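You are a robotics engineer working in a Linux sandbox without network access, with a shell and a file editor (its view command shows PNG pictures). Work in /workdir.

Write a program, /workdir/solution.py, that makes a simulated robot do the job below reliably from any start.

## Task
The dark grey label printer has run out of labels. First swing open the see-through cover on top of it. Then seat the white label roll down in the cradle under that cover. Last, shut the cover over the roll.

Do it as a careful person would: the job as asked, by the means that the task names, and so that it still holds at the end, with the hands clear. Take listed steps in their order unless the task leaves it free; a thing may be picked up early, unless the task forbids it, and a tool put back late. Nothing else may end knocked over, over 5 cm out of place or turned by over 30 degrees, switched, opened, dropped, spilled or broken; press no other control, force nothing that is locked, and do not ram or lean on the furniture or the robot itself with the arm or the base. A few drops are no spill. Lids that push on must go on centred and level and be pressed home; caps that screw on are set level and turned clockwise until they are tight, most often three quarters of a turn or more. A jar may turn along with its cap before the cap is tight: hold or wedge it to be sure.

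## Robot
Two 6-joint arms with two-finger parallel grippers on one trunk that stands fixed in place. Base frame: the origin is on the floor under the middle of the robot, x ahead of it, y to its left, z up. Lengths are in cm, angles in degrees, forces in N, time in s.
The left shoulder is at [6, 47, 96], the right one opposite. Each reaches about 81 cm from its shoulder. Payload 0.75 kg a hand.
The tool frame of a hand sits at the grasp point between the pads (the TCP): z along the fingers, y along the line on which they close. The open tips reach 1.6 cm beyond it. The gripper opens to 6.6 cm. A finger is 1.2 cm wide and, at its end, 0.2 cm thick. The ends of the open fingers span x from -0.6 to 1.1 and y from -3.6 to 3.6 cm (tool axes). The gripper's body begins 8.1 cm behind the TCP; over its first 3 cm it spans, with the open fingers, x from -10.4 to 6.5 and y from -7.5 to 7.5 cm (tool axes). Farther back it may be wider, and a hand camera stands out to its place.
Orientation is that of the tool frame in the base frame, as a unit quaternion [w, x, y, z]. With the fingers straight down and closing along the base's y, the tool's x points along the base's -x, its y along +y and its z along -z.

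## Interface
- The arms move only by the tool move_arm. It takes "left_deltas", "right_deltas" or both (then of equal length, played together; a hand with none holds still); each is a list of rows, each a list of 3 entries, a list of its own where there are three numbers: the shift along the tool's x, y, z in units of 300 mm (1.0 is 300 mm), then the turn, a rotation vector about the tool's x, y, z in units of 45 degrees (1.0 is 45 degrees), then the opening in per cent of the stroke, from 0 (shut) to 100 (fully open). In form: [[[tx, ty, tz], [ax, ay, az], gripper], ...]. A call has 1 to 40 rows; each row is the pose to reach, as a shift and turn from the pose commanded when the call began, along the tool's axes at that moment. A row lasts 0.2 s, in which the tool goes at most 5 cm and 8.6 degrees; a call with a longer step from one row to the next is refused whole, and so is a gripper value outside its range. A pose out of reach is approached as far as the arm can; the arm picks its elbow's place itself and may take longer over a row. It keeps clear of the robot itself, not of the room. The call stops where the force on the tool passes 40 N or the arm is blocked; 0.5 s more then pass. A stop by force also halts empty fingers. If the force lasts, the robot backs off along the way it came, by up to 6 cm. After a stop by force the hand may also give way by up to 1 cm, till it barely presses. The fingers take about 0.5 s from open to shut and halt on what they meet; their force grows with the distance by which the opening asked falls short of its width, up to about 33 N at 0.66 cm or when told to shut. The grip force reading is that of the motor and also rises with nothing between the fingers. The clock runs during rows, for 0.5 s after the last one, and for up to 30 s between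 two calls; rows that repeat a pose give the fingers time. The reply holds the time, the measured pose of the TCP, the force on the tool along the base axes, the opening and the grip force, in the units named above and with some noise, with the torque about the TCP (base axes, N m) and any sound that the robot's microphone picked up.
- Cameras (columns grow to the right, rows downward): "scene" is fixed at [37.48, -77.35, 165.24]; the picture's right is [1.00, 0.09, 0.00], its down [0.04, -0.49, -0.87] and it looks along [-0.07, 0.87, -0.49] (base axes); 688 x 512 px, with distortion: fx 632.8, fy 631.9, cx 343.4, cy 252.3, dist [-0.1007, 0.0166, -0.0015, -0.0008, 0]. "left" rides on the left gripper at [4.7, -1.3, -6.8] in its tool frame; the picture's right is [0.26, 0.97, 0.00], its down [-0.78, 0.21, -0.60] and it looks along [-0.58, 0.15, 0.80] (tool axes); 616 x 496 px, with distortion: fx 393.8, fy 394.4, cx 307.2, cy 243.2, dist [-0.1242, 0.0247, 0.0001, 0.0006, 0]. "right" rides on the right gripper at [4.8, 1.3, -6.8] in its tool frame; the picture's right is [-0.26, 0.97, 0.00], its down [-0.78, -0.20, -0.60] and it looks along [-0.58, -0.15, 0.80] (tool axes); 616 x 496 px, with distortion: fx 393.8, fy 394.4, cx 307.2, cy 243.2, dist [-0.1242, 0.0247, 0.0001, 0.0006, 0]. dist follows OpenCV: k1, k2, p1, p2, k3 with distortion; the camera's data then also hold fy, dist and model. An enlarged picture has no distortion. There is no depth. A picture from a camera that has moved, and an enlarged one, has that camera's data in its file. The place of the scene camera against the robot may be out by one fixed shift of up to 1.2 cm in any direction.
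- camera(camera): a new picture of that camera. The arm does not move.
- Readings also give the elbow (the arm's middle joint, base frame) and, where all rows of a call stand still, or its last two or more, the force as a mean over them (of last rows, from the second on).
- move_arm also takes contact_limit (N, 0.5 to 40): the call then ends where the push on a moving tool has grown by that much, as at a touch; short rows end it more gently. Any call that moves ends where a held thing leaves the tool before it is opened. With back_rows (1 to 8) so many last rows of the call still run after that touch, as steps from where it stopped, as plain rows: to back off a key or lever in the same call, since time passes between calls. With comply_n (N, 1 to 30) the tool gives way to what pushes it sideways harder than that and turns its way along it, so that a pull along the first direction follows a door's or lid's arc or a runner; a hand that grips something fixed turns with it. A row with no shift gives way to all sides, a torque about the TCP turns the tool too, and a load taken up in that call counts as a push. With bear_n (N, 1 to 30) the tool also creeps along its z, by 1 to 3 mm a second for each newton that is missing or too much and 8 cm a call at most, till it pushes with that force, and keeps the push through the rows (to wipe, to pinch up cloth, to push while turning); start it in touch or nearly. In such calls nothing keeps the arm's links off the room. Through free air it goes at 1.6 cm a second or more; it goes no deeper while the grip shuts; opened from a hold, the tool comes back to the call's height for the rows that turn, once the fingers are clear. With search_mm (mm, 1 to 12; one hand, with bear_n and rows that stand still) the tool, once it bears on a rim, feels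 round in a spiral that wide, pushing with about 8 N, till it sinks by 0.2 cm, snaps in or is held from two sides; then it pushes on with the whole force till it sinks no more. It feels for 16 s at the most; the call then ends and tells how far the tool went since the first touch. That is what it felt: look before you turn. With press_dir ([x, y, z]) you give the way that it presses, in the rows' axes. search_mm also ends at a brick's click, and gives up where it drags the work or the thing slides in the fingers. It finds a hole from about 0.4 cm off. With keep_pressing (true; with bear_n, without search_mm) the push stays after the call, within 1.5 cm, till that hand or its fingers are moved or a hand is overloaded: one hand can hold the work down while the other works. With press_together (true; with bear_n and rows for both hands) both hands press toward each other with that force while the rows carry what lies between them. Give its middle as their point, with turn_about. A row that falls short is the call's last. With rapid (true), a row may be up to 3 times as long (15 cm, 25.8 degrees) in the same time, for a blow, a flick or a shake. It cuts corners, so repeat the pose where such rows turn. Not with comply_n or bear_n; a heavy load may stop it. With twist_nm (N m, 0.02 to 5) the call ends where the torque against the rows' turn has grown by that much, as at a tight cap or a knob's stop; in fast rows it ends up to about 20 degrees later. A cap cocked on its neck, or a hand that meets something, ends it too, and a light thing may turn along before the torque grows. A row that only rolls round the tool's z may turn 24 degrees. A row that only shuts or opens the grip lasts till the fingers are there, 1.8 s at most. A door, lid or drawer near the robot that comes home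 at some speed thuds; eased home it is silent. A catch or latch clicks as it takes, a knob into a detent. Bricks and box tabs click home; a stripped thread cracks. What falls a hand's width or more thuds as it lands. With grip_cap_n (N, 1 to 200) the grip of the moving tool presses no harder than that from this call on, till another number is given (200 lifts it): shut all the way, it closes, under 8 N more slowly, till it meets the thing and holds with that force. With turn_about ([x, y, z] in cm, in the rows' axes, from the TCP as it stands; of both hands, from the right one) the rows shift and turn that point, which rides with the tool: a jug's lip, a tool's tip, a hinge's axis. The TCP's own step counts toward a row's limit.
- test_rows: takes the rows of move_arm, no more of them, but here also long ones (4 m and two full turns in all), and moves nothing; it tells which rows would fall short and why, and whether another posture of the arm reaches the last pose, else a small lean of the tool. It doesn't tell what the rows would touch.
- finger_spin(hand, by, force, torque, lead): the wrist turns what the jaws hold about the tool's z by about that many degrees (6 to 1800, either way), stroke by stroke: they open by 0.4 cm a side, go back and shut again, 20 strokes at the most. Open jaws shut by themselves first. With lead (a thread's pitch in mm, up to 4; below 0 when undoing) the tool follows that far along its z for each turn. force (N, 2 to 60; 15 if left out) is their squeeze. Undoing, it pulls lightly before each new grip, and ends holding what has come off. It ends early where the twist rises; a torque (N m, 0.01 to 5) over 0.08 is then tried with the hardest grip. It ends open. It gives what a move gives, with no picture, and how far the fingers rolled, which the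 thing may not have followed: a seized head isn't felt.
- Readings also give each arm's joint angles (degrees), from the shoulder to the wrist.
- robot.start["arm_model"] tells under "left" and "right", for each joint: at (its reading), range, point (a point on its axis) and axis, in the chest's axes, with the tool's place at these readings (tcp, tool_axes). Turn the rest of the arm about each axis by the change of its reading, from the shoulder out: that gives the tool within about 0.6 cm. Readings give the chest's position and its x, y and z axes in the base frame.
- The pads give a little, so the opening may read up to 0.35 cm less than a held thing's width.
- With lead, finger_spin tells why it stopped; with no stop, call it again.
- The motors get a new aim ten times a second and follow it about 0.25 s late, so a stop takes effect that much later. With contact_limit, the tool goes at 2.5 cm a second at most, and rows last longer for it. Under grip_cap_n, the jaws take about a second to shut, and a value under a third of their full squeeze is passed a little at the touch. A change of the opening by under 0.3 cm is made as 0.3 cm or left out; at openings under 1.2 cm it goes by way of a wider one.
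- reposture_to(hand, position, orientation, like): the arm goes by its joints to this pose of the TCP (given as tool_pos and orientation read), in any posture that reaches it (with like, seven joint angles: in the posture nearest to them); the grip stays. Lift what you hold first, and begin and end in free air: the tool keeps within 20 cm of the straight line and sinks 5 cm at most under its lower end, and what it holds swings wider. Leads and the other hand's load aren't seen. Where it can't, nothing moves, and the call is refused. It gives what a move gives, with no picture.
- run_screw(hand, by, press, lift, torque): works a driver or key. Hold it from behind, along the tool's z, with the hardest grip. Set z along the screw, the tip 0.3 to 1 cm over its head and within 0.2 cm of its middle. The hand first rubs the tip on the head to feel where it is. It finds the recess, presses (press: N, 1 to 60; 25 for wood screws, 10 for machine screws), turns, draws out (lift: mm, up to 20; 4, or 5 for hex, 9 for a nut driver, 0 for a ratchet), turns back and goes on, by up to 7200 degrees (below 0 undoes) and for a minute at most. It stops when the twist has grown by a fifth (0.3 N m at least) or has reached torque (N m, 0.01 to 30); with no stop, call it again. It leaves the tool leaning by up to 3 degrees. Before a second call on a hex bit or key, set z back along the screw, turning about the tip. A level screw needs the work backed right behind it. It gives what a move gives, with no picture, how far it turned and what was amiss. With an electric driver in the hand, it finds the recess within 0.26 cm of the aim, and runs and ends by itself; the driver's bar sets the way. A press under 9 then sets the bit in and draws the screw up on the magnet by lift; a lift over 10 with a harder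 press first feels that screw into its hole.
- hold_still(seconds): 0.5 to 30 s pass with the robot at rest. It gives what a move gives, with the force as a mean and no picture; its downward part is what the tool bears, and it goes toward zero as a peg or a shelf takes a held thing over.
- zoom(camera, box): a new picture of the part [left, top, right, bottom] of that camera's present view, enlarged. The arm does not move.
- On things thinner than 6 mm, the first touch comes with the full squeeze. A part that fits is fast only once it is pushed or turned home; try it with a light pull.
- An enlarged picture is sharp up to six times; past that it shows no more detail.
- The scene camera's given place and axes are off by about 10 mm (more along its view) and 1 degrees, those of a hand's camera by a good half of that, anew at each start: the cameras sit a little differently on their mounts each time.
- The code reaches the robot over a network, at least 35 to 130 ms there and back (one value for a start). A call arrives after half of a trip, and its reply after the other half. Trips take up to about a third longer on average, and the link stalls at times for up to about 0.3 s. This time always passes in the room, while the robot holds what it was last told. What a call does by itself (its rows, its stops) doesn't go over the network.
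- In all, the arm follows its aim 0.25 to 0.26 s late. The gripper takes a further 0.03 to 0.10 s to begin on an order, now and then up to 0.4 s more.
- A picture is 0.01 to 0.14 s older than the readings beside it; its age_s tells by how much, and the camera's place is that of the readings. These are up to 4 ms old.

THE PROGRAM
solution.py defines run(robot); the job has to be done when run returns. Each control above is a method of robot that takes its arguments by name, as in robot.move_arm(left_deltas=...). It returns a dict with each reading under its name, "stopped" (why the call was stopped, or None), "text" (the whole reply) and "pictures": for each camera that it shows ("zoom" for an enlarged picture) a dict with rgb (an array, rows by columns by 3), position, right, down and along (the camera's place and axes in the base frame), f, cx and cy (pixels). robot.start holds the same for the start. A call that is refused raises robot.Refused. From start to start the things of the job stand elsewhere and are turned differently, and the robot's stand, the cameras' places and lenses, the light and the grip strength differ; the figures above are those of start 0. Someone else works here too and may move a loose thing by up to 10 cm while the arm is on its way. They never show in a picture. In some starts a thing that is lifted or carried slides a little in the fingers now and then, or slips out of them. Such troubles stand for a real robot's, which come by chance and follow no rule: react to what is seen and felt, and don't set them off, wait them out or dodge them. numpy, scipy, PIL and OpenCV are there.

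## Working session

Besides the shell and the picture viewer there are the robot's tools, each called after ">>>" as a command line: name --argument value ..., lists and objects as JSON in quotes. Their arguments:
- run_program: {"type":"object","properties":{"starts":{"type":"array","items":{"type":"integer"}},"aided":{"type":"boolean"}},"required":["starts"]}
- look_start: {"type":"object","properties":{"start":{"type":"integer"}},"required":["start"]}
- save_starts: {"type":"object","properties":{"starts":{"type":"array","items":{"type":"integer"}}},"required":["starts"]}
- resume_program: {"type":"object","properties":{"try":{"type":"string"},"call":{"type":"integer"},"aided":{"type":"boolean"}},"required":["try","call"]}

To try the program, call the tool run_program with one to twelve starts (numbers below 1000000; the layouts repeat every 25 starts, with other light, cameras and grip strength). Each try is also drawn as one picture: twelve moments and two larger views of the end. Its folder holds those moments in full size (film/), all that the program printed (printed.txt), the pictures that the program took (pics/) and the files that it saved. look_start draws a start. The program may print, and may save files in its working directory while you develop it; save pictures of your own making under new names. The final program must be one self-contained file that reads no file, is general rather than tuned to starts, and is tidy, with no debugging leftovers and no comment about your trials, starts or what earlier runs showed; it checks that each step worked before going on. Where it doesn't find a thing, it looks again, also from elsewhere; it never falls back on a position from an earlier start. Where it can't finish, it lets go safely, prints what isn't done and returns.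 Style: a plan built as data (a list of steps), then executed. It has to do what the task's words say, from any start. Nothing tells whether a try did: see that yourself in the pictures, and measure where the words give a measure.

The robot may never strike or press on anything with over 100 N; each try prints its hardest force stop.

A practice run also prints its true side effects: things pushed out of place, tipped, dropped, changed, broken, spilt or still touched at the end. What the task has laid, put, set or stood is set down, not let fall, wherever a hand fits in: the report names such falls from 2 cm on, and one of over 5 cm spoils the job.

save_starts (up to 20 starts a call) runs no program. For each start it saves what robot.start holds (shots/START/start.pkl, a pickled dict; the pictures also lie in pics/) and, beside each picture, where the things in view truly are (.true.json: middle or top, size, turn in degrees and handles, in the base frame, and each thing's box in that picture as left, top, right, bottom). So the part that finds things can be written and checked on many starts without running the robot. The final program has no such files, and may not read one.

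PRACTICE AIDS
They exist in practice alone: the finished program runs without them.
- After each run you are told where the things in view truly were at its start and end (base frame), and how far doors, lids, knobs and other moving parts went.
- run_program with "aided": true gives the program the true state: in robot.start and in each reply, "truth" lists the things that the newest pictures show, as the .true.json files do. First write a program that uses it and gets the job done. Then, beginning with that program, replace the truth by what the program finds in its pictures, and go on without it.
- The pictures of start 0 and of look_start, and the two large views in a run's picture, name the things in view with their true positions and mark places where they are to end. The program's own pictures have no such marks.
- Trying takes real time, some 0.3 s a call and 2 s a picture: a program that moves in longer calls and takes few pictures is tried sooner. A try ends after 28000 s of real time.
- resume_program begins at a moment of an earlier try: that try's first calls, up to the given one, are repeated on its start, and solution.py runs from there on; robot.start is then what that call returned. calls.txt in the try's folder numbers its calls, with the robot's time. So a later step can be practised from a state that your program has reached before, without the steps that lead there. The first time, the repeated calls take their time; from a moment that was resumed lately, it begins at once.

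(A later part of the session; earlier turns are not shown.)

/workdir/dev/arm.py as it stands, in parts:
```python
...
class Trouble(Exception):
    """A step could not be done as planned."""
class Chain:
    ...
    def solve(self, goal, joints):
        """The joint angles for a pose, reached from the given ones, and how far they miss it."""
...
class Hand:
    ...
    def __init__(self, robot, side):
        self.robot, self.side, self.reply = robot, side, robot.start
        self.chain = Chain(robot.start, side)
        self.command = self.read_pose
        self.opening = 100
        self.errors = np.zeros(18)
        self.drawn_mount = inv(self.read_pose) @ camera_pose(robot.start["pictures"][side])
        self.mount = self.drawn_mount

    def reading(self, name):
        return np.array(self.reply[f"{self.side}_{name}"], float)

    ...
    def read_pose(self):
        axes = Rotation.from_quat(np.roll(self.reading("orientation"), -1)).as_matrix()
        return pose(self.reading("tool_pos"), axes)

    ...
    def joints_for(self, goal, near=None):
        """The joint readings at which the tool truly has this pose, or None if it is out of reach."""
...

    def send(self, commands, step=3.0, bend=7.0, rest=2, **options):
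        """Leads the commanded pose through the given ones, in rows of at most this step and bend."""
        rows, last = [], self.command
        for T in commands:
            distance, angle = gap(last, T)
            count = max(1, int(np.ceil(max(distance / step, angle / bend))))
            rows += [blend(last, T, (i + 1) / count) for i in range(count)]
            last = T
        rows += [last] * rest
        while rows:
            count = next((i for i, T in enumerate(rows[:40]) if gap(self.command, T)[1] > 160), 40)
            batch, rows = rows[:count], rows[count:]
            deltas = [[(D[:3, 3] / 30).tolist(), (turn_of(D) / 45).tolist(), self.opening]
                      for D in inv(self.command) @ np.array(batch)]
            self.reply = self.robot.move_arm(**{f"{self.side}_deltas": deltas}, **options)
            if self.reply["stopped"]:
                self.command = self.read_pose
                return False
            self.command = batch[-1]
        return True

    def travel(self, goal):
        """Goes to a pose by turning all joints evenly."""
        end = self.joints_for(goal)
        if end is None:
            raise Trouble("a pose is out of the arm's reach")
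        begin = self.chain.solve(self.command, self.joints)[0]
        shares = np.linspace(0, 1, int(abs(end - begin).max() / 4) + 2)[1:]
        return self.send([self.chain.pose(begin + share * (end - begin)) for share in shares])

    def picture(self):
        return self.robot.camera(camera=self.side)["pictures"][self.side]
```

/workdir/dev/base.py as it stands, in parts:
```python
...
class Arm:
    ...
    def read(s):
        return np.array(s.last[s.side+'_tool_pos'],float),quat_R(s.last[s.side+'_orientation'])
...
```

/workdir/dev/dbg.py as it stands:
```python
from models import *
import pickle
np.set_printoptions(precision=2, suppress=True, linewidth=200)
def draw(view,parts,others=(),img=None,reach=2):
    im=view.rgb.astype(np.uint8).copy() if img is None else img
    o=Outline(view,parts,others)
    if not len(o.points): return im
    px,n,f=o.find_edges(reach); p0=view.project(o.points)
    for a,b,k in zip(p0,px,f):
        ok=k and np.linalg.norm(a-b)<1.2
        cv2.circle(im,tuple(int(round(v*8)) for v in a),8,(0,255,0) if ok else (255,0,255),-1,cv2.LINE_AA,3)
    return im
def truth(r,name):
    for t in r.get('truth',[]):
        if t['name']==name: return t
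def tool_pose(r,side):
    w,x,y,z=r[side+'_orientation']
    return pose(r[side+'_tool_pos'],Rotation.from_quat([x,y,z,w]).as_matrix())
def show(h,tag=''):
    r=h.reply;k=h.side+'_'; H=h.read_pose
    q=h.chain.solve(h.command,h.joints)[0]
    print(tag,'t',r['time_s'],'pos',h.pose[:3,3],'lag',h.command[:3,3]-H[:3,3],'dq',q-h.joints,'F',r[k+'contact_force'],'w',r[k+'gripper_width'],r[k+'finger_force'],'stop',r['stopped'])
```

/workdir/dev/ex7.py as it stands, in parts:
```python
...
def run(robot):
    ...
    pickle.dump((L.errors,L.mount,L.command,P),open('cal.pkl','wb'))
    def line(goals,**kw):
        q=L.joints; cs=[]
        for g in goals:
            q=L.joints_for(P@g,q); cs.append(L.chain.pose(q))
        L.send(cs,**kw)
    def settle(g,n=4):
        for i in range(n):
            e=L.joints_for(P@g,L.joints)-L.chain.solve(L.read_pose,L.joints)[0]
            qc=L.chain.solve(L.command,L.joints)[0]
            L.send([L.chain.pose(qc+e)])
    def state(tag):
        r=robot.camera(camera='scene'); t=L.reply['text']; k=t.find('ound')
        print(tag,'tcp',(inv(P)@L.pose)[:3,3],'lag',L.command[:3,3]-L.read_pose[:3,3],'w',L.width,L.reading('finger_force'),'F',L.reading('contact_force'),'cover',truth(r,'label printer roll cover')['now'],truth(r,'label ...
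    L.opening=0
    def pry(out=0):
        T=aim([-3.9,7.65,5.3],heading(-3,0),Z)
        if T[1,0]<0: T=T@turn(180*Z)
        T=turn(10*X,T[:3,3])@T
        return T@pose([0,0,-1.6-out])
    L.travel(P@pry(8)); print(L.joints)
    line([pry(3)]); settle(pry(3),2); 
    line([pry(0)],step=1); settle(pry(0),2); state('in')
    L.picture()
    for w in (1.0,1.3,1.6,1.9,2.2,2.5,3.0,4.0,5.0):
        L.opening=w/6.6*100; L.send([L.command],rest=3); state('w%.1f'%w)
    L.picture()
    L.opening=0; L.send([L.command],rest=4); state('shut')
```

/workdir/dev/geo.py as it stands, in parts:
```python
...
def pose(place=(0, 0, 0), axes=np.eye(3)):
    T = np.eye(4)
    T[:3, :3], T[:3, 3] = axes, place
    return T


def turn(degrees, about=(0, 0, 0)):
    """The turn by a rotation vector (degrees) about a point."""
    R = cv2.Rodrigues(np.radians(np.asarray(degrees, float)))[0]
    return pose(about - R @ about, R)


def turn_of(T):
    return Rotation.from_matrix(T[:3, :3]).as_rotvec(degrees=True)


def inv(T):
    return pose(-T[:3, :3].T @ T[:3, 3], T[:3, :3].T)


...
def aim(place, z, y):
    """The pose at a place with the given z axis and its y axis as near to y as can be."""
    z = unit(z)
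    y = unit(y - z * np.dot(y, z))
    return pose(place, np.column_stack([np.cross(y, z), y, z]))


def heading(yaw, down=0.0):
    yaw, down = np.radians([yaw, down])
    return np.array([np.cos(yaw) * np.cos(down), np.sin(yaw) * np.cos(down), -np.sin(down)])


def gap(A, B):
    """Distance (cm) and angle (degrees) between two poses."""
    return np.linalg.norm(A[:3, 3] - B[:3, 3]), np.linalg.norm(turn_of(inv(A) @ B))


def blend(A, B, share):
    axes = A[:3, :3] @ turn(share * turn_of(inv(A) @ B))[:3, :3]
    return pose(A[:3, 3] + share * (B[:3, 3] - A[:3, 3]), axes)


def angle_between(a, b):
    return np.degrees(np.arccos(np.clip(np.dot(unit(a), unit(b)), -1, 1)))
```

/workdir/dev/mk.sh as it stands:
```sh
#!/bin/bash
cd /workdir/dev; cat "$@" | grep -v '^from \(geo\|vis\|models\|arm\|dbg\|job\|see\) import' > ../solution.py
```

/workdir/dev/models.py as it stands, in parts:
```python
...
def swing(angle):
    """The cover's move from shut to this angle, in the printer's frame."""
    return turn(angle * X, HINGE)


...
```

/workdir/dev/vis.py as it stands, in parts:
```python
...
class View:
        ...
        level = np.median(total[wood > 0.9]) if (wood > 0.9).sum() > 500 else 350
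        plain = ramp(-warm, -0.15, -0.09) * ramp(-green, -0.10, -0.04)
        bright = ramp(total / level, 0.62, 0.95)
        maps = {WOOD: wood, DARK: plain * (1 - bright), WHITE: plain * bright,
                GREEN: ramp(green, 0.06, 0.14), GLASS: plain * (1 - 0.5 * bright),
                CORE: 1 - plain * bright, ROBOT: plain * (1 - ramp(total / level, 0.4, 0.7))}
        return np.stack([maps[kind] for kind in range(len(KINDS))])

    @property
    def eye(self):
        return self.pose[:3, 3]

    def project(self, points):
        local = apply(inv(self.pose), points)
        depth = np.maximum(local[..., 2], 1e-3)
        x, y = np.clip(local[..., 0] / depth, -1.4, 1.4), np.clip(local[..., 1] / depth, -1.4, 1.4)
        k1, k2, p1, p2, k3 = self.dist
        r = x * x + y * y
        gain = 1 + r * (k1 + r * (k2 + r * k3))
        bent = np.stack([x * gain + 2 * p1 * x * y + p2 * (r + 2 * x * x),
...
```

>>> run_program --starts '[8,0,15]' --aided true

```text
start 8: the program ran to its end; ended at 81 s after 43 calls; force stops 0; side effects: printer cover is still touched; picture: runs/009_start8/film.png
truly, at the start (base frame, cm): label printer roll cover middle [48.0, 1.1, 104.2], turned to -0.0 degrees (shut 0.0, open 90.0); label roll middle [46.5, 32.6, 93.1], turned -159.0 degrees; label printer roll cradle top [48.0, -0.2, 98.5], turned -180.0 degrees; label printer print button middle [43.5, 8.5, 98.8], slid to -0.0 (shut 0.0, open 0.4); label printer product dial middle [52.2, 8.0, 99.6], turned to 0.0 degrees (shut 0.0, open 120.0); label printer middle [48.0, 6.7, 96.2], turned -180.0 degrees; label printer cord middle [53.3, -7.1, 92.0]
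truly, at the end (base frame, cm): label printer roll cover middle [48.0, 0.2, 105.2], turned to 9.8 degrees (shut 0.0, open 90.0); label roll middle [46.5, 32.6, 93.1], turned -159.0 degrees; label printer roll cradle top [48.0, -0.2, 98.5], turned 180.0 degrees; label printer middle [48.0, 6.8, 96.2], turned 180.0 degrees; label printer product dial middle [52.2, 8.0, 99.6], turned to 0.0 degrees (shut 0.0, open 120.0); label printer cord middle [53.3, -7.1, 92.0]; wax marker middle [61.2, -17.3, 91.3], turned -158.0 degrees; label printer plug middle [69.9, -8.0, 92.1], turned -90.0 degrees
truly, parts that move: label printer roll cover turns from 0 (shut) to 90 (open) degrees: -0 at the start, -0 to 12.4 on the way, 9.8 at the end; label printer print button slides from 0 (shut) to 4 (open) mm: -0 at the start, -0 to -0 on the way, -0 at the end; label printer product dial turns from 0 (shut) to 120 (open) degrees: 0 at the start, 0 to 0 on the way, 0 at the end; briquette press ram slides from -2 (shut) to 50 (open) mm: 0 at the start, 0 to 0 on the way, 0 at the end
mount 0.5283922306331228 0.9868421052631579 [ 0.12 -0.28  0.55] [ 4.92 -1.16 -6.65]
[0.05 0.04 0.06 0.07 0.05 0.09 0.05] [ 0.81  0.03 -0.39 -2.4  -2.11 -5.26  0.03 -0.03  0.07 -0.02  0.02  0.03 -0.02  0.23 -0.04 -0.85 -0.14 -0.1 ]
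[ 76.9  25.4  97.8 -95.7  79.   28.6]
in tcp [-5.45  7.7   5.36] lag [ 0.16 -0.11 -0.15] w 0.0 24.7 F [-4.7  8.1  3.5] cover -0.0 [48.0, 6.7, 96.2] -180.0  
w1.0 tcp [-5.46  7.65  5.17] lag [ 0.17 -0.06  0.04] w 0.99 0.1 F [-3.9  2.7  2.4] cover 0.0 [48.0, 6.7, 96.2] -180.0  
w1.3 tcp [-5.46  7.63  5.17] lag [ 0.17 -0.04  0.04] w 1.02 0.0 F [-4.4  6.9  1.8] cover 0.1 [48.0, 6.7, 96.2] -180.0  
w1.6 tcp [-5.46  7.62  5.18] lag [ 0.17 -0.04  0.03] w 1.06 0.1 F [-5.1  7.4  2.5] cover 0.2 [48.0, 6.7, 96.2] -180.0  
w1.9 tcp [-5.52  7.51  5.44] lag [ 0.22  0.08 -0.24] w 1.68 0.0 F [-5.6  5.6  3.4] cover 3.9 [48.0, 6.7, 96.2] -180.0  
w2.2 tcp [-5.55  7.45  5.55] lag [ 0.24  0.13 -0.34] w 1.85 0.1 F [-5.6  4.9  3.5] cover 4.9 [48.0, 6.7, 96.2] -180.0  
w2.5 tcp [-5.59  7.37  5.63] lag [ 0.28  0.21 -0.43] w 2.11 0.2 F [-2.2 -4.6  6.1] cover 6.2 [48.0, 6.7, 96.2] -180.0  
w3.0 tcp [-5.66  7.25  5.82] lag [ 0.34  0.34 -0.61] w 2.57 0.0 F [-3.2  1.9  4.7] cover 8.9 [48.0, 6.7, 96.2] -180.0  
w4.0 tcp [-5.74  7.09  6.07] lag [ 0.41  0.5  -0.86] w 3.14 0.0 F [-2.8 -2.1  5.7] cover 12.1 [48.0, 6.7, 96.2] -180.0  
w5.0 tcp [-5.74  7.08  6.08] lag [ 0.41  0.52 -0.87] w 3.17 0.1 F [-3.   0.9  6.4] cover 12.4 [48.0, 6.7, 96.2] -180.0  
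shut tcp [-5.56  7.33  5.56] lag [ 0.25  0.26 -0.35] w 0.0 26.1 F [-1.2 -3.   4.5] cover 9.8 [48.0, 6.8, 96.2] 180.0

start 0: the program ran to its end; ended at 76 s after 43 calls; force stops 0; side effects: printer cover is still touched; picture: runs/009_start0/film.png
truly, at the start (base frame, cm): label printer roll cover middle [43.0, 6.1, 104.2], turned to -0.0 degrees (shut 0.0, open 90.0); label roll middle [37.4, 44.8, 93.1], turned -50.0 degrees; label printer roll cradle top [43.0, 4.8, 98.5], turned -180.0 degrees; label printer print button middle [38.5, 13.5, 98.8], slid to -0.0 (shut 0.0, open 0.4); label printer middle [43.0, 11.7, 96.2], turned -180.0 degrees; briquette press ram middle [68.0, 40.5, 109.2], slid to 0.0 (shut -0.2, open 5.0); folded newspaper middle [69.7, -34.5, 114.9], turned -90.0 degrees; folded newspaper middle [69.8, -35.0, 112.7], turned 88.0 degrees; folded newspaper middle [69.8, -34.9, 110.5], turned -92.0 degrees; rumpled newspaper middle [69.0, -56.5, 104.6], turned -90.0 degrees; rumpled newspaper middle [70.0, -34.5, 116.9], turned -87.0 degrees; folded newspaper middle [69.5, -56.6, 101.8], turned -90.0 degrees; folded newspaper middle [70.1, -34.9, 106.2], turned -88.0 degrees; folded newspaper middle [70.4, -34.1, 108.4], turned 90.0 degrees; folded newspaper middle [70.3, -34.3, 104.0], turned -92.0 degrees; folded newspaper middle [69.6, -57.1, 99.6], turned -88.0 degrees
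truly, at the end (base frame, cm): label printer roll cover middle [43.0, 5.2, 105.2], turned to 9.7 degrees (shut 0.0, open 90.0); label roll middle [37.4, 44.8, 93.1], turned -50.0 degrees; label printer roll cradle top [43.0, 4.9, 98.5], turned 180.0 degrees; label printer middle [43.1, 11.8, 96.2], turned 180.0 degrees; label printer cord middle [48.3, -2.0, 92.0]; wax marker middle [56.2, -12.3, 91.3], turned -158.0 degrees; label printer plug middle [64.9, -3.0, 92.1], turned -90.0 degrees; folded newspaper middle [69.7, -34.5, 114.9], turned -90.0 degrees; folded newspaper middle [69.8, -35.0, 112.7], turned 88.0 degrees; folded newspaper middle [69.8, -34.9, 110.5], turned -92.0 degrees; rumpled newspaper middle [69.0, -56.5, 104.6], turned -90.0 degrees; rumpled newspaper middle [70.0, -34.5, 116.9], turned -87.0 degrees; folded newspaper middle [69.5, -56.6, 101.8], turned -90.0 degrees; folded newspaper middle [70.1, -34.9, 106.2], turned -88.0 degrees; folded newspaper middle [70.4, -34.1, 108.4], turned 90.0 degrees; folded newspaper middle [70.3, -34.3, 104.0], turned -92.0 degrees
truly, parts that move: label printer roll cover turns from 0 (shut) to 90 (open) degrees: -0 at the start, -0 to 12.3 on the way, 9.7 at the end; label printer print button slides from 0 (shut) to 4 (open) mm: -0 at the start, -0 to -0 on the way, -0 at the end; briquette press ram slides from -2 (shut) to 50 (open) mm: 0 at the start, 0 to 0 on the way, 0 at the end; label printer product dial turns from 0 (shut) to 120 (open) degrees: 0 at the start, 0 to 0 on the way, 0 at the end
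mount 0.48427241196083654 1.0 [0.1  0.48 0.15] [ 4.42 -1.35 -5.88]
[0.2  0.09 0.08 0.1  0.04 0.1  0.07] [ 1.19  0.53 -0.36 -4.22 -1.62  0.61  0.05 -0.06 -0.02 -0.04 -0.    0.06 -0.04 -0.35 -0.06 -0.65 -0.39 -0.14]
[ 82.5  15.9 112.9 -90.9  84.   28.1]
in tcp [-5.41  7.64  5.28] lag [ 0.02 -0.11  0.14] w 0.0 26.1 F [-2.2  2.3  2. ] cover -0.0 [43.0, 11.7, 96.2] -180.0  
w1.0 tcp [-5.43  7.63  5.22] lag [ 0.04 -0.1   0.2 ] w 0.97 0.0 F [-4.9  8.5  1.1] cover 0.0 [43.0, 11.7, 96.2] -180.0  
w1.3 tcp [-5.43  7.63  5.22] lag [ 0.04 -0.1   0.2 ] w 0.99 0.1 F [-5.1  8.8  0.7] cover 0.1 [43.0, 11.8, 96.2] -180.0  
w1.6 tcp [-5.46  7.55  5.41] lag [ 0.06 -0.02  0.01] w 1.5 0.1 F [-4.8  6.8  1.8] cover 3.0 [43.0, 11.8, 96.2] -180.0  
w1.9 tcp [-5.49  7.51  5.47] lag [ 0.08  0.02 -0.05] w 1.67 0.1 F [-2.8  2.6  4.7] cover 3.9 [43.0, 11.7, 96.2] -180.0  
w2.2 tcp [-5.49  7.44  5.56] lag [ 0.08  0.08 -0.13] w 1.84 0.1 F [-5.1  1.2  2.6] cover 4.8 [43.0, 11.7, 96.2] -180.0  
w2.5 tcp [-5.54  7.37  5.66] lag [ 0.12  0.16 -0.24] w 2.12 0.1 F [-3.9 -0.5  3.4] cover 6.4 [43.0, 11.8, 96.2] -180.0  
w3.0 tcp [-5.61  7.26  5.89] lag [ 0.18  0.27 -0.46] w 2.6 0.0 F [-4.3  2.4  4.3] cover 9.1 [43.0, 11.8, 96.2] 180.0  
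w4.0 tcp [-5.66  7.1   6.08] lag [ 0.21  0.43 -0.65] w 3.06 0.0 F [-3.3 -3.2  6.5] cover 11.8 [43.1, 11.8, 96.2] 180.0  
w5.0 tcp [-5.67  7.06  6.11] lag [ 0.22  0.47 -0.68] w 3.13 0.0 F [-2.7 -0.7  5.5] cover 12.3 [43.1, 11.8, 96.2] 180.0  
shut tcp [-5.51  7.32  5.64] lag [ 0.09  0.21 -0.21] w 0.0 24.0 F [-1.4  0.   2.9] cover 9.7 [43.1, 11.8, 96.2] 180.0

start 15: the program ran to its end; ended at 78 s after 43 calls; force stops 0; side effects: printer cover is still touched; picture: runs/009_start15/film.png
truly, at the start (base frame, cm): label printer roll cover middle [48.0, 6.1, 104.2], turned to -0.0 degrees (shut 0.0, open 90.0); label roll middle [39.8, 32.7, 93.1], turned -12.0 degrees; label printer print button middle [43.5, 13.5, 98.8], slid to -0.0 (shut 0.0, open 0.4); label printer product dial middle [52.2, 13.0, 99.6], turned to 0.0 degrees (shut 0.0, open 120.0); label printer middle [48.0, 11.7, 96.2], turned -180.0 degrees; label printer cord middle [53.3, -2.1, 92.0]
truly, at the end (base frame, cm): label printer roll cover middle [48.0, 5.0, 105.4], turned to 12.0 degrees (shut 0.0, open 90.0); label roll middle [39.8, 32.7, 93.1], turned -12.0 degrees; label printer print button middle [43.5, 13.5, 98.9], slid to -0.0 (shut 0.0, open 0.4); label printer middle [48.0, 11.8, 96.2], turned 180.0 degrees; label printer product dial middle [52.2, 13.0, 99.6], turned to 0.0 degrees (shut 0.0, open 120.0); label printer cord middle [53.3, -2.1, 92.0]; wax marker middle [61.2, -12.3, 91.3], turned -158.0 degrees; label printer plug middle [69.9, -3.0, 92.1], turned -90.0 degrees
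truly, parts that move: label printer roll cover turns from 0 (shut) to 90 (open) degrees: -0 at the start, -0 to 12.8 on the way, 12 at the end; label printer print button slides from 0 (shut) to 4 (open) mm: -0 at the start, -0 to -0 on the way, -0 at the end; label printer product dial turns from 0 (shut) to 120 (open) degrees: 0 at the start, 0 to 0 on the way, 0 at the end; briquette press ram slides from -2 (shut) to 50 (open) mm: 0 at the start, 0 to 0 on the way, 0 at the end
mount 0.4702206884204528 0.9933774834437086 [0.06 0.06 0.51] [ 5.22 -1.79 -6.65]
[0.18 0.04 0.04 0.09 0.05 0.06 0.04] [ 0.16 -0.18 -0.2  -0.22  1.49 -0.08  0.13 -0.1   0.    0.01 -0.05 -0.08 -0.09  0.3  -0.01  0.5   0.   -0.07]
[ 77.8  18.  110.2 -98.9  76.9  28.5]
in tcp [-5.41  7.64  5.37] lag [ 0.14 -0.06 -0.41] w 0.0 26.0 F [-1.9  4.6  4.1] cover -0.0 [48.0, 11.7, 96.2] -180.0  
w1.0 tcp [-5.46  7.66  5.07] lag [ 0.2  -0.08 -0.11] w 0.9 0.1 F [-1.3  2.2 -0.5] cover 0.0 [48.0, 11.7, 96.2] -180.0  
w1.3 tcp [-5.46  7.66  5.08] lag [ 0.2  -0.08 -0.12] w 0.92 0.1 F [ 0.1 -5.2 -1.4] cover 0.1 [48.0, 11.7, 96.2] -180.0  
w1.6 tcp [-5.46  7.66  5.1 ] lag [ 0.2  -0.08 -0.14] w 0.97 0.1 F [0.4 1.1 0.6] cover 0.3 [48.0, 11.7, 96.2] -180.0  
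w1.9 tcp [-5.53  7.57  5.4 ] lag [ 0.26  0.01 -0.44] w 1.68 0.1 F [-1.8  1.6  1.6] cover 4.3 [48.0, 11.8, 96.2] -180.0  
w2.2 tcp [-5.59  7.5   5.49] lag [ 0.32  0.08 -0.53] w 1.85 0.0 F [ 0.3 -4.2  2.3] cover 5.2 [48.0, 11.8, 96.2] -180.0  
w2.5 tcp [-5.64  7.4   5.64] lag [ 0.37  0.19 -0.68] w 2.27 0.0 F [-2.6  3.3  0.7] cover 7.5 [48.0, 11.8, 96.2] 180.0  
w3.0 tcp [-5.71  7.32  5.82] lag [ 0.44  0.27 -0.86] w 2.69 0.0 F [ 0.8 -4.9  2.6] cover 9.8 [48.0, 11.8, 96.2] 180.0  
w4.0 tcp [-5.78  7.14  5.98] lag [ 0.51  0.45 -1.02] w 3.15 0.1 F [ 0.3 -1.3  2.6] cover 12.6 [48.0, 11.8, 96.2] 180.0  
w5.0 tcp [-5.79  7.12  5.99] lag [ 0.52  0.47 -1.03] w 3.17 0.1 F [0.2 0.5 2.5] cover 12.8 [48.0, 11.8, 96.2] 180.0  
shut tcp [-5.79  7.14  5.93] lag [ 0.52  0.45 -0.97] w 0.0 24.7 F [ 1.3 -6.3  0.7] cover 12.0 [48.0, 11.8, 96.2] 180.0
```

```bash
cd /workdir/dev; python3 - <<'E'
s=open('ex7.py').read()
i=s.index("    def state(tag)")
s=s[:i]+'''    def state(tag):
        r=robot.camera(camera='scene'); extra={k:v for k,v in L.reply.items() if k not in robot.start}
        print(tag,'tcp',(inv(P)@L.pose)[:3,3],'lag',L.command[:3,3]-L.read_pose[:3,3],'w',L.width,'F',L.reading('contact_force'),'cover',truth(r,'label printer roll cover')['now'],truth(r,'label printer')['centre'],truth(r,'label printer')['yaw'],extra or '',L.reply['stopped'] or '',[l for l in L.reply['text'].split('\\n') if not l.startswith(('left','right','time','chest'))])
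    L.opening=0
    def crank(a,out=0,at=(-3.9,7.65,5.3)):
        T=aim(at,heading(-3,0),Z)
        T=swing(a)@turn(10*X,T[:3,3])@T
        T=turn(-18*a/90*Z,T[:3,3])@T
        return T@pose([0,0,-1.6-out])
    L.travel(P@crank(0,8))
    line([crank(0,3)]); settle(crank(0,3),2); 
    line([crank(0)],step=1); settle(crank(0),2)
    L.opening=2.3/6.6*100; L.send([L.command],rest=4); state('pry')
    L.opening=0; L.send([L.command],rest=4)
    for a in (15,25,40,60,80,90,97):
        line([crank(a)],step=0.7,bend=4); state('a%d'%a)
    line([crank(88)],step=0.7); line([crank(88,6)],step=1); L.picture(); state('out')
    line([crank(88)],step=1)
    for a in (80,70,50,30,15,8,4):
        line([crank(a)],step=0.7,bend=4); state('a%d'%a)
    line([crank(8)],step=0.7); line([crank(8,8)],step=1); state('out')
    def press(h):
        z=heading(-45,60); return aim([0,8.3,7+h],z,-np.cross(Z,z))@pose([-0.35,0,-1.6])
    line([pose([0,0,8])@crank(8,8)])
    L.travel(P@press(6))
    for h in (2,0,-1,-2,-3,-4,-5,-6):
        line([press(h)],step=0.5); state('h%d'%h)
    line([press(6)],step=1); state('up')
'''
open('ex8.py','w').write(s)
E
./mk.sh geo.py vis.py models.py arm.py dbg.py ex8.py
```

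```text
(no output)
```

>>> run_program --starts '[8]' --aided true

```text
start 8: the program crashed; ended at 87 s after 60 calls; force stops 0; side effects: none; picture: runs/010_start8/film.png
truly, at the start (base frame, cm): label printer roll cover middle [48.0, 1.1, 104.2], turned to -0.0 degrees (shut 0.0, open 90.0); label roll middle [46.5, 32.6, 93.1], turned -159.0 degrees; label printer roll cradle top [48.0, -0.2, 98.5], turned -180.0 degrees; label printer print button middle [43.5, 8.5, 98.8], slid to -0.0 (shut 0.0, open 0.4); label printer product dial middle [52.2, 8.0, 99.6], turned to 0.0 degrees (shut 0.0, open 120.0); label printer middle [48.0, 6.7, 96.2], turned -180.0 degrees; label printer cord middle [53.3, -7.1, 92.0]
truly, at the end (base frame, cm): label printer roll cover middle [47.9, -10.0, 105.3], turned to 88.3 degrees (shut 0.0, open 90.0); label roll middle [46.5, 32.6, 93.1], turned -159.0 degrees; label printer print button middle [43.5, 8.6, 98.9], slid to -0.0 (shut 0.0, open 0.4); label printer middle [48.0, 6.8, 96.2], turned 180.0 degrees; label printer product dial middle [52.2, 8.0, 99.6], turned to 0.0 degrees (shut 0.0, open 120.0); label printer cord middle [53.3, -7.0, 91.9]; wax marker middle [61.2, -17.3, 91.3], turned -158.0 degrees; label printer plug middle [69.8, -8.0, 92.1], turned -90.0 degrees
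truly, parts that move: label printer roll cover turns from 0 (shut) to 90 (open) degrees: -0 at the start, -0 to 88.3 on the way, 88.3 at the end; label printer print button slides from 0 (shut) to 4 (open) mm: -0 at the start, -0 to -0 on the way, -0 at the end; label printer product dial turns from 0 (shut) to 120 (open) degrees: 0 at the start, 0 to 0 on the way, 0 at the end; briquette press ram slides from -2 (shut) to 50 (open) mm: 0 at the start, 0 to 0 on the way, 0 at the end; wipes tub lid turns from 0 (shut) to 120 (open) degrees: -0 at the start, -0 to -0 on the way, -0 at the end
5, -13.41, -0.19], 'right_mean force': [0.14, 0.05, 0.04], "left joints allow a turn about the tool's z of": [100.0, -240.0]}  []
a70 tcp [-5.43 -2.09  7.15] lag [-0.04  0.57  2.23] w 0.0 F [  8.6 -23.4  -3.6] cover 88.3 [48.0, 6.8, 96.2] 180.0 {'left_mean force': [9.76, -23.1, -2.89], 'right_mean force': [0.18, 0.13, 0.02], "left joints allow a turn about the tool's z of": [110.0, -230.0]}  []
a50 tcp [-5.5   1.03  7.41] lag [0.03 0.51 2.08] w 0.0 F [  9.2 -21.2  -2.2] cover 88.3 [48.0, 6.8, 96.2] 180.0 {'left_mean force': [8.67, -21.26, -3.18], 'right_mean force': [0.16, -0.33, -0.2], "left joints allow a turn about the tool's z of": [140.0, -210.0]}  []
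a30 tcp [-5.46  3.95  6.69] lag [-0.04  0.48  1.81] w 0.0 F [  8.2 -19.8  -4.1] cover 88.3 [48.0, 6.8, 96.2] 180.0 {'left_mean force': [8.16, -20.05, -3.56], 'right_mean force': [0.0, -0.2, 0.36], "left joints allow a turn about the tool's z of": [160.0, -180.0]}  []
a15 tcp [-5.49  5.9   5.54] lag [-0.01  0.4   1.58] w 0.0 F [  6.9 -17.7  -5.2] cover 88.3 [48.0, 6.8, 96.2] 180.0 {'left_mean force': [7.64, -17.93, -4.33], 'right_mean force': [-0.15, 0.02, 0.13], "left joints allow a turn about the tool's z of": [180.0, -160.0]}  []
a8 tcp [-5.47  6.68  5.18] lag [-0.03  0.34  1.15] w 0.0 F [  6.1 -14.6  -1.2] cover 88.3 [48.0, 6.8, 96.2] 180.0 {'left_mean force': [5.93, -14.33, -1.85], 'right_mean force': [0.22, 0.21, 0.01], "left joints allow a turn about the tool's z of": [190.0, -150.0]}  []
a4 tcp [-5.52  7.09  4.83] lag [0.01 0.3  0.99] w 0.0 F [  4.7 -13.8  -2. ] cover 88.3 [48.0, 6.8, 96.2] 180.0 {'left_mean force': [5.13, -13.58, -1.33], 'right_mean force': [0.21, 0.1, -0.15], "left joints allow a turn about the tool's z of": [190.0, -150.0]}  []
out tcp [-13.38   7.43   5.18] lag [-0.1   0.21  1.26] w 0.0 F [  5.2 -16.6  -3.7] cover 88.3 [48.0, 6.8, 96.2] 180.0 {'left_mean force': [5.66, -17.06, -4.97], 'right_mean force': [0.15, -0.12, -0.12], "left joints allow a turn about the tool's z of": [190.0, -150.0]}  []
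Traceback (most recent call last):
  File "solution.py", line 595, in run
    L.travel(P@press(6))
    ~~~~~~~~^^^^^^^^^^^^
  File "solution.py", line 506, in travel
    raise Trouble("a pose is out of the arm's reach")
<run_path>.Trouble: a pose is out of the arm's reach
```

```bash
cd /workdir; sed 's/{.left_mean.*}//' runs/010_start8/printed.txt | head -14; sed -n 3p runs/010_start8/printed.txt; ls runs/010_start8/pics | tr '\n' ' '
```

```text
mount 0.5281550958192676 0.9868421052631579 [ 0.11 -0.29  0.55] [ 4.92 -1.16 -6.65]
[0.07 0.04 0.06 0.07 0.04 0.09 0.05] [ 0.79  0.04 -0.39 -2.4  -2.11 -5.29  0.01 -0.02  0.07 -0.02  0.02  0.04 -0.06  0.23 -0.04 -0.87 -0.17 -0.11]
pry tcp [-5.58  7.42  5.6 ] lag [ 0.3   0.17 -0.3 ] w 2.01 F [-5.   5.1  1.8] cover 5.7 [48.0, 6.8, 96.2] 180.0   []
a15 tcp [-5.46  6.28  5.71] lag [-0.03  0.01  1.41] w 0.0 F [-1.7  5.7 -5.9] cover 8.3 [48.0, 6.8, 96.2] 180.0   []
a25 tcp [-5.4   5.19  6.48] lag [-0.08 -0.1   1.63] w 0.0 F [-3.2  7.8 -7.3] cover 10.4 [48.0, 6.8, 96.2] 180.0   []
a40 tcp [-5.64  3.06  8.03] lag [ 0.16 -0.02  1.1 ] w 0.0 F [-6.8 17.5 -4. ] cover 29.1 [48.0, 6.8, 96.2] 180.0   []
a60 tcp [-5.57  0.11  8.6 ] lag [ 0.12 -0.09  0.99] w 0.0 F [-10.5  23.1  -5.3] cover 50.5 [48.0, 6.8, 96.2] 180.0   []
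a80 tcp [-5.45 -2.67  8.18] lag [ 0.03 -0.31  0.76] w 0.0 F [-8.5 19.1 -3.5] cover 70.4 [48.0, 6.8, 96.2] 180.0   []
a90 tcp [-5.3  -4.12  7.69] lag [-0.1  -0.2   0.54] w 0.0 F [-11.   25.9  -3. ] cover 81.7 [48.0, 6.8, 96.2] 180.0   []
a97 tcp [-5.3  -4.92  7.34] lag [-0.1  -0.27  0.25] w 0.0 F [-9.  24.2 -1.9] cover 88.3 [48.0, 6.8, 96.2] 180.0   []
out tcp [-10.93  -2.74   6.66] lag [-0.23  0.43  2.02] w 0.0 F [  7.3 -22.3  -3.6] cover 88.3 [48.0, 6.8, 96.2] 180.0   []
a80 tcp [-5.43 -3.37  7.68] lag [-0.02  0.4   1.26] w 0.0 F [  4.8 -10.9  -0.7] cover 88.3 [48.0, 6.8, 96.2] 180.0   []
a70 tcp [-5.43 -2.09  7.15] lag [-0.04  0.57  2.23] w 0.0 F [  8.6 -23.4  -3.6] cover 88.3 [48.0, 6.8, 96.2] 180.0   []
a50 tcp [-5.5   1.03  7.41] lag [0.03 0.51 2.08] w 0.0 F [  9.2 -21.2  -2.2] cover 88.3 [48.0, 6.8, 96.2] 180.0   []
pry tcp [-5.58  7.42  5.6 ] lag [ 0.3   0.17 -0.3 ] w 2.01 F [-5.   5.1  1.8] cover 5.7 [48.0, 6.8, 96.2] 180.0 {'left_mean force': [-5.09, 6.05, 2.9], 'right_mean force': [-0.01, -0.07, -0.15], "left joints allow a turn about the tool's z of": [200.0, -140.0]}  []
000_left.json 000_left.png 000_right.json 000_right.png 000_scene.json 000_scene.png 003_left.json 003_left.png 005_left.json 005_left.png 008_left.json 008_left.png 012_left.json 012_left.png 014_left.json 014_left.png 017_left.json 017_left.png 028_scene.json 028_scene.png 031_scene.json 031_scene.png 033_scene.json 033_scene.png 035_scene.json 035_scene.png 037_scene.json 037_scene.png 039_scene.json 039_scene.png 041_scene.json 041_scene.png 043_scene.json 043_scene.png 046_left.json 046_left.png 047_scene.json 047_scene.png 050_scene.json 050_scene.png 052_scene.json 052_scene.png 054_scene.json 054_scene.png 056_scene.json 056_scene.png 058_scene.json 058_scene.png 060_scene.json 060_scene.png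 062_scene.json 062_scene.png 065_scene.json 065_scene.png 
```

```bash
cd /workdir/dev; python3 - <<'E'
s=open('arm.py').read()
s=s.replace('''        self.errors = np.zeros(18)
''','''        self.errors = np.zeros(18)
        self.lags = np.array([[-0.2, -1.5, -0.6, -0.25, -0.3, -0.3], [0.2, 0.5, 0.8, 0.2, 0.1, 0.3]])
''')
s=s.replace('''    @property
    def joints(self):
        return self.reading("joint angles")[self.chain.used]
''','''    @property
    def joints(self):
        return self.chain.solve(self.read_pose, self.reading("joint angles")[self.chain.used])[0]
''')
i=s.index('    def travel(')
s=s[:i]+'''    def drive(self, path, learn=True, **options):
        """Runs through joint readings, leading each joint by the lag that it has in that direction."""
        before = self.joints
        lag = self.chain.solve(self.command, before)[0] - before
        turning_point, way, commands = before, np.zeros(6), []
        for joints in path:
            moving = abs(joints - turning_point) > 0.04
            way = np.where(moving, np.sign(joints - turning_point), way)
            turning_point = np.where(moving, joints, turning_point)
            lag = np.select([way < 0, way > 0], self.lags, lag)
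            commands.append(self.chain.pose(joints + lag))
        if not self.send(commands, **options):
            raise Trouble("the arm met something")
        after = self.joints
        short = path[-1] - after
        for side, sign in enumerate((-1, 1)):
            if learn:
                self.lags[side] += np.where(way == sign, short, 0)

    def travel(self, goal):
        """Goes to a pose by turning all joints evenly."""
        begin, end = self.joints, self.joints_for(goal)
        if end is None:
            raise Trouble("a pose is out of the arm's reach")
        self.drive(np.linspace(begin, end, int(abs(end - begin).max() / 4) + 2)[1:])

    def follow(self, goals, step=1.0, **options):
        """Goes through poses in straight lines."""
        path = [self.joints]
        for goal in between(self.pose, goals, step, 4.0):
            path.append(self.joints_for(goal, path[-1]))
            if path[-1] is None:
                raise Trouble("a pose is out of the arm's reach")
        self.drive(path[1:], **options)

    def settle(self, goal, within=0.1, tries=5):
        """Corrects the pose in free air till it is met."""
        for _ in range(tries):
            distance, angle = gap(self.pose, goal)
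            if distance < within and angle < 8 * within:
                return
            self.follow([goal])

    def picture(self):
        return self.robot.camera(camera=self.side)["pictures"][self.side]
'''
s=s.replace('''        rows, last = [], self.command
        for T in commands:
            distance, angle = gap(last, T)
            count = max(1, int(np.ceil(max(distance / step, angle / bend))))
            rows += [blend(last, T, (i + 1) / count) for i in range(count)]
            last = T
        rows += [last] * rest
''','''        rows = between(self.command, commands, 4.0, 7.0) + [commands[-1]] * rest
''').replace('def send(self, commands, step=3.0, bend=7.0, rest=2, **options):','def send(self, commands, rest=1, **options):').replace(', in rows of at most this step and bend','')
open('arm.py','w').write(s)
s=open('geo.py').read()
s=s.replace('''def angle_between''','''def between(last, goals, step, bend):
    """Poses from the last one through the goals, at most a step (cm) and a bend (degrees) apart."""
    poses = []
    for goal in goals:
        distance, angle = gap(last, goal)
        count = max(1, int(np.ceil(max(distance / step, angle / bend))))
        poses += [blend(last, goal, (i + 1) / count) for i in range(count)]
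        last = goal
    return poses


def angle_between''')
open('geo.py','w').write(s)
s=open('ex8.py').read()
i=s.index("    def line(")
s=s[:i]+'''    def state(tag,g):
        r=robot.camera(camera='scene'); extra={k:v for k,v in L.reply.items() if k not in robot.start and 'mean force' not in k and 'allow' not in k}
        print(tag,'err',(inv(P)@L.pose)[:3,3]-g[:3,3],'F',L.reading('contact_force'),'cover',truth(r,'label printer roll cover')['now'],truth(r,'label printer')['centre'],truth(r,'label printer')['yaw'],extra or '',L.reply['stopped'] or '',[l for l in L.reply['text'].split('\\n') if not l.startswith(('left','right','time','chest'))] or '')
    L.opening=0
    def crank(a,out=0,at=(-3.9,7.65,5.3)):
        T=aim(at,heading(-3,0),Z)
        T=swing(a)@turn(10*X,T[:3,3])@T
        T=turn(-18*a/90*Z,T[:3,3])@T
        return T@pose([0,0,-1.6-out])
    L.travel(P@crank(0,8))
    L.follow([P@crank(0,3)]); L.settle(P@crank(0,3)); 
    L.follow([P@crank(0)]); L.settle(P@crank(0))
    L.opening=2.3/6.6*100; L.send([L.command],rest=4); state('pry',crank(0))
    L.opening=0; L.send([L.command],rest=4)
    for a in (15,30,50,70,85,94):
        L.follow([P@crank(a)],0.7); state('a%d'%a,crank(a))
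    L.follow([P@crank(88),P@crank(88,6)]); L.picture(); print(L.lags)
    g=crank(88,6)
    for d in ([0,0,1],[0,0,-.3],[.3,0,0],[-.2,0,0],[0,.3,0],[0,-.2,0],[0,0,.2]):
        g=pose(d)@g
        for k in range(3):
            L.follow([P@g]); print(d,(inv(P)@L.pose)[:3,3]-g[:3,3],turn_of(inv(P)@L.pose@inv(g)),L.lags.ravel())
    L.follow([P@crank(88,4),P@crank(88)])
    for a in (78,65,50,30,15,8):
        L.follow([P@crank(a)],0.7); state('a%d'%a,crank(a))
    L.follow([P@crank(12),P@crank(12,8)]); state('out',crank(12,8))
    def press(h):
        z=heading(-45,50); return aim([0,8.3,7+h],z,-np.cross(Z,z))@pose([-0.35,0,-1.6])
    L.follow([P@pose([0,0,7])@crank(12,8)],2)
    L.travel(P@press(6))
    for h in (2,0,-1,-2,-3,-4,-5,-6):
        L.follow([P@press(h)],0.5,learn=h>=0) if h>=0 else L.send([pose([0,0,-.5])@L.command,pose([0,0,-1])@L.command])
        state('h%d'%h,press(0))
    L.follow([P@press(6)]); state('up',press(6))
'''
open('ex9.py','w').write(s)
E
./mk.sh geo.py vis.py models.py arm.py dbg.py ex9.py
```

```text
(no output)
```

>>> run_program --starts '[8]' --aided true

```text
start 8: the program crashed; ended at 97 s after 72 calls; force stops 0; side effects: none; picture: runs/011_start8/film.png
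truly, at the start (base frame, cm): label printer roll cover middle [48.0, 1.1, 104.2], turned to -0.0 degrees (shut 0.0, open 90.0); label roll middle [46.5, 32.6, 93.1], turned -159.0 degrees; label printer roll cradle top [48.0, -0.2, 98.5], turned -180.0 degrees; label printer print button middle [43.5, 8.5, 98.8], slid to -0.0 (shut 0.0, open 0.4); label printer product dial middle [52.2, 8.0, 99.6], turned to 0.0 degrees (shut 0.0, open 120.0); label printer middle [48.0, 6.7, 96.2], turned -180.0 degrees; label printer cord middle [53.3, -7.1, 92.0]
truly, at the end (base frame, cm): label printer roll cover middle [47.4, -0.3, 106.3], turned to 23.7 degrees (shut 0.0, open 90.0); label roll middle [46.5, 32.6, 93.1], turned -159.0 degrees; label printer middle [48.2, 7.9, 96.2], turned 174.0 degrees; label printer product dial middle [52.5, 8.7, 99.6], turned to 0.0 degrees (shut 0.0, open 120.0); label printer cord middle [52.2, -6.1, 91.5]; wax marker middle [61.2, -17.3, 91.3], turned -158.0 degrees; label printer plug middle [68.7, -7.9, 92.1], turned -92.0 degrees
truly, parts that move: label printer roll cover turns from 0 (shut) to 90 (open) degrees: -0 at the start, -0 to 87.6 on the way, 23.7 at the end; label printer print button slides from 0 (shut) to 4 (open) mm: -0 at the start, -0 to -0 on the way, -0 at the end; label printer product dial turns from 0 (shut) to 120 (open) degrees: 0 at the start, 0 to 0 on the way, 0 at the end; briquette press ram slides from -2 (shut) to 50 (open) mm: 0 at the start, 0 to 0 on the way, 0 at the end; wipes tub lid turns from 0 (shut) to 120 (open) degrees: -0 at the start, -0 to -0 on the way, -0 at the end
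 0.01  0.01  0.36]
[-0.2, 0, 0] [-0.03 -0.04  0.02] [-0.17  0.03 -0.13] [-0.08 -2.3  -0.49  0.04 -0.17  0.13  0.12  0.22  0.5   0.01  0.12  0.17]
[-0.2, 0, 0] [-0.05 -0.   -0.03] [-0.17  0.04 -0.14] [-0.08 -2.3  -0.49  0.04 -0.17 -0.22  0.12  0.22  0.5   0.15  0.21  0.17]
[0, 0.3, 0] [-0.13  0.01  0.17] [-0.33  0.07  0.02] [-0.22 -2.12 -0.49 -0.09 -0.17 -0.22  0.12  0.22  0.52  0.15  0.09  0.06]
[0, 0.3, 0] [ 0.01  0.16 -0.05] [ 0.47 -0.13 -0.01] [-0.16 -2.12 -0.49  0.07 -0.16 -0.06  0.12  0.48  0.52  0.15  0.09  0.06]
[0, 0.3, 0] [-0.06 -0.05 -0.16] [0.26 0.14 0.09] [-0.16 -2.12 -0.36  0.07 -0.16 -0.06  0.01  0.3   0.52 -0.13  0.09  0.36]
[0, -0.2, 0] [-0.02  0.1  -0.09] [ 0.31 -0.04  0.01] [-0.15 -2.12 -0.75  0.16 -0.19 -0.    0.01  0.45  0.52 -0.13  0.09  0.36]
[0, -0.2, 0] [ 0.05 -0.09 -0.04] [-0.16  0.03  0.03] [-0.15 -2.12 -0.42  0.16 -0.19 -0.    0.01  0.2   0.52 -0.16  0.09  0.29]
[0, -0.2, 0] [ 0.05 -0.04 -0.04] [ 0.39 -0.07  0.1 ] [-0.15 -2.31 -0.42  0.16 -0.19  0.55  0.01  0.2   0.82 -0.16  0.09  0.29]
[0, 0, 0.2] [0.03 0.09 0.05] [ 0.3  -0.14  0.01] [-0.15 -2.16 -0.42  0.16 -0.19  0.55  0.01  0.2   0.61 -0.16  0.09  0.52]
[0, 0, 0.2] [ 0.05 -0.09  0.13] [-0.43 -0.11  0.12] [-0.15 -2.16  0.07  0.16 -0.19  0.55  0.02 -0.02  0.61 -0.1   0.09  0.33]
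[0, 0, 0.2] [-0.   -0.07 -0.11] [-0.24  0.05 -0.21] [-0.15 -2.23  0.07  0.16  0.02  0.05  0.02 -0.02  0.5   0.13  0.09  0.33]
a78 err [-0.03  0.02 -0.5 ] F [  8.  -24.9  -3.5] cover 86.7 [48.0, 6.8, 96.2] 180.0   
a65 err [-0.05 -0.12 -0.61] F [  9.7 -25.8  -6.1] cover 74.7 [48.0, 6.8, 96.2] 180.0   
a50 err [-0.02 -0.3  -0.59] F [ 11.  -27.3  -8.5] cover 60.2 [48.0, 6.8, 96.2] 180.0   
a30 err [-0.32 -0.24 -0.35] F [  8.7 -27.2 -11. ] cover 42.2 [47.9, 7.0, 96.3] 178.0   
a15 err [-0.32 -0.2   0.6 ] F [  5.2 -23.4 -10.8] cover 34.9 [48.2, 7.8, 96.3] 174.0   
a8 err [0.42 0.4  0.27] F [ 0.1 -4.   4. ] cover 23.8 [48.2, 7.9, 96.2] 174.0   
out err [0.16 0.34 1.32] F [  5.6 -18.   -3.7] cover 23.7 [48.2, 7.9, 96.2] 174.0   
Traceback (most recent call last):
  File "solution.py", line 630, in run
    L.travel(P@press(6))
    ~~~~~~~~^^^^^^^^^^^^
  File "solution.py", line 531, in travel
    raise Trouble("a pose is out of the arm's reach")
<run_path>.Trouble: a pose is out of the arm's reach
```

```bash
cd /workdir; head -32 runs/011_start8/printed.txt
```

```text
mount 0.5200845376503148 0.9868421052631579 [ 0.11 -0.29  0.55] [ 4.91 -1.16 -6.65]
[0.12 0.03 0.09 0.05 0.04 0.08 0.04] [ 0.77 -0.01 -0.4  -2.39 -2.11 -5.28  0.    0.03  0.11 -0.03 -0.    0.06 -0.02  0.28 -0.04 -0.92 -0.19 -0.09]
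pry err [-0.06 -0.3   0.33] F [-6.7  7.6  3.8] cover 6.3 [48.0, 6.8, 96.2] 180.0   
a15 err [ 0.09 -0.01 -0.37] F [-2.9  2.2 -9.5] cover 10.1 [48.0, 6.8, 96.2] 180.0   
a30 err [-0.07 -0.03 -0.15] F [ -1.5   1.4 -10.6] cover 26.0 [48.0, 6.8, 96.2] 180.0   
a50 err [ 0.02 -0.04 -0.25] F [-9.2 19.2 -1.3] cover 45.2 [48.0, 6.8, 96.2] 180.0   
a70 err [ 0.1  -0.02 -0.15] F [-10.6  22.6  -3.2] cover 64.9 [48.0, 6.8, 96.2] 180.0   
a85 err [0.17 0.19 0.09] F [-7.1 21.4 -1. ] cover 78.0 [48.0, 6.8, 96.2] 180.0   
a94 err [0.02 0.04 0.08] F [-8.9 23.9 -1.6] cover 87.5 [48.0, 6.8, 96.2] 180.0   
[[-0.13 -1.96 -0.9   0.23 -0.24 -0.1 ]
 [ 0.14  0.39  0.18 -0.08  0.11 -0.07]]
[0, 0, 1] [-0.08 -0.1   0.28] [ 0.01 -0.37 -0.04] [-0.25 -1.99 -0.54  0.23 -0.38  0.22  0.14  0.39  0.18  0.08  0.11 -0.07]
[0, 0, 1] [-0.03 -0.03  0.14] [ 0.03 -0.27 -0.06] [-0.29 -1.99 -0.54  0.23 -0.43  0.22  0.14  0.39  0.26  0.31  0.11 -0.  ]
[0, 0, 1] [ 0.03  0.06 -0.08] [-0.09 -0.    0.11] [-0.29 -1.99 -0.54  0.23 -0.53  0.22  0.14  0.39  0.1   0.42  0.11 -0.29]
[0, 0, -0.3] [ 0.01  0.06 -0.01] [-0.15  0.19  0.03] [-0.29 -1.99 -0.54  0.09 -0.48  0.22  0.14  0.51 -0.03  0.42  0.11 -0.43]
[0, 0, -0.3] [ 0.08  0.06 -0.17] [0.01 0.16 0.19] [-0.29 -1.99 -0.56 -0.05 -0.48  0.13  0.14  0.39 -0.03  0.42  0.03 -0.43]
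[0, 0, -0.3] [-0.06 -0.18 -0.02] [ 0.06 -0.08 -0.39] [-0.29 -2.1  -0.56  0.14 -0.17  0.13  0.11  0.39 -0.03  0.42  0.03 -0.43]
[0.3, 0, 0] [ 0.2   0.06 -0.16] [-0.13  0.19  0.19] [-0.08 -2.1  -0.49  0.14 -0.17 -0.08  0.11  0.22 -0.03  0.32  0.03 -0.43]
[0.3, 0, 0] [ 0.03 -0.01 -0.12] [0.18 0.13 0.03] [-0.08 -2.2  -0.49 -0.04 -0.17  0.13  0.13  0.22  0.04  0.32  0.08 -0.43]
[0.3, 0, 0] [ 0.   -0.02  0.09] [ 0.21 -0.21  0.11] [-0.08 -2.29 -0.49 -0.02 -0.17  0.13  0.13  0.22  0.27  0.32 -0.09 -0.07]
[-0.2, 0, 0] [-0.01 -0.06  0.07] [ 0.09  0.13 -0.04] [-0.08 -2.3  -0.49 -0.02 -0.17  0.13  0.12  0.22  0.53  0.01  0.01  0.36]
[-0.2, 0, 0] [-0.03 -0.04  0.02] [-0.17  0.03 -0.13] [-0.08 -2.3  -0.49  0.04 -0.17  0.13  0.12  0.22  0.5   0.01  0.12  0.17]
[-0.2, 0, 0] [-0.05 -0.   -0.03] [-0.17  0.04 -0.14] [-0.08 -2.3  -0.49  0.04 -0.17 -0.22  0.12  0.22  0.5   0.15  0.21  0.17]
[0, 0.3, 0] [-0.13  0.01  0.17] [-0.33  0.07  0.02] [-0.22 -2.12 -0.49 -0.09 -0.17 -0.22  0.12  0.22  0.52  0.15  0.09  0.06]
[0, 0.3, 0] [ 0.01  0.16 -0.05] [ 0.47 -0.13 -0.01] [-0.16 -2.12 -0.49  0.07 -0.16 -0.06  0.12  0.48  0.52  0.15  0.09  0.06]
[0, 0.3, 0] [-0.06 -0.05 -0.16] [0.26 0.14 0.09] [-0.16 -2.12 -0.36  0.07 -0.16 -0.06  0.01  0.3   0.52 -0.13  0.09  0.36]
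[0, -0.2, 0] [-0.02  0.1  -0.09] [ 0.31 -0.04  0.01] [-0.15 -2.12 -0.75  0.16 -0.19 -0.    0.01  0.45  0.52 -0.13  0.09  0.36]
[0, -0.2, 0] [ 0.05 -0.09 -0.04] [-0.16  0.03  0.03] [-0.15 -2.12 -0.42  0.16 -0.19 -0.    0.01  0.2   0.52 -0.16  0.09  0.29]
[0, -0.2, 0] [ 0.05 -0.04 -0.04] [ 0.39 -0.07  0.1 ] [-0.15 -2.31 -0.42  0.16 -0.19  0.55  0.01  0.2   0.82 -0.16  0.09  0.29]
[0, 0, 0.2] [0.03 0.09 0.05] [ 0.3  -0.14  0.01] [-0.15 -2.16 -0.42  0.16 -0.19  0.55  0.01  0.2   0.61 -0.16  0.09  0.52]
[0, 0, 0.2] [ 0.05 -0.09  0.13] [-0.43 -0.11  0.12] [-0.15 -2.16  0.07  0.16 -0.19  0.55  0.02 -0.02  0.61 -0.1   0.09  0.33]
[0, 0, 0.2] [-0.   -0.07 -0.11] [-0.24  0.05 -0.21] [-0.15 -2.23  0.07  0.16  0.02  0.05  0.02 -0.02  0.5   0.13  0.09  0.33]
```

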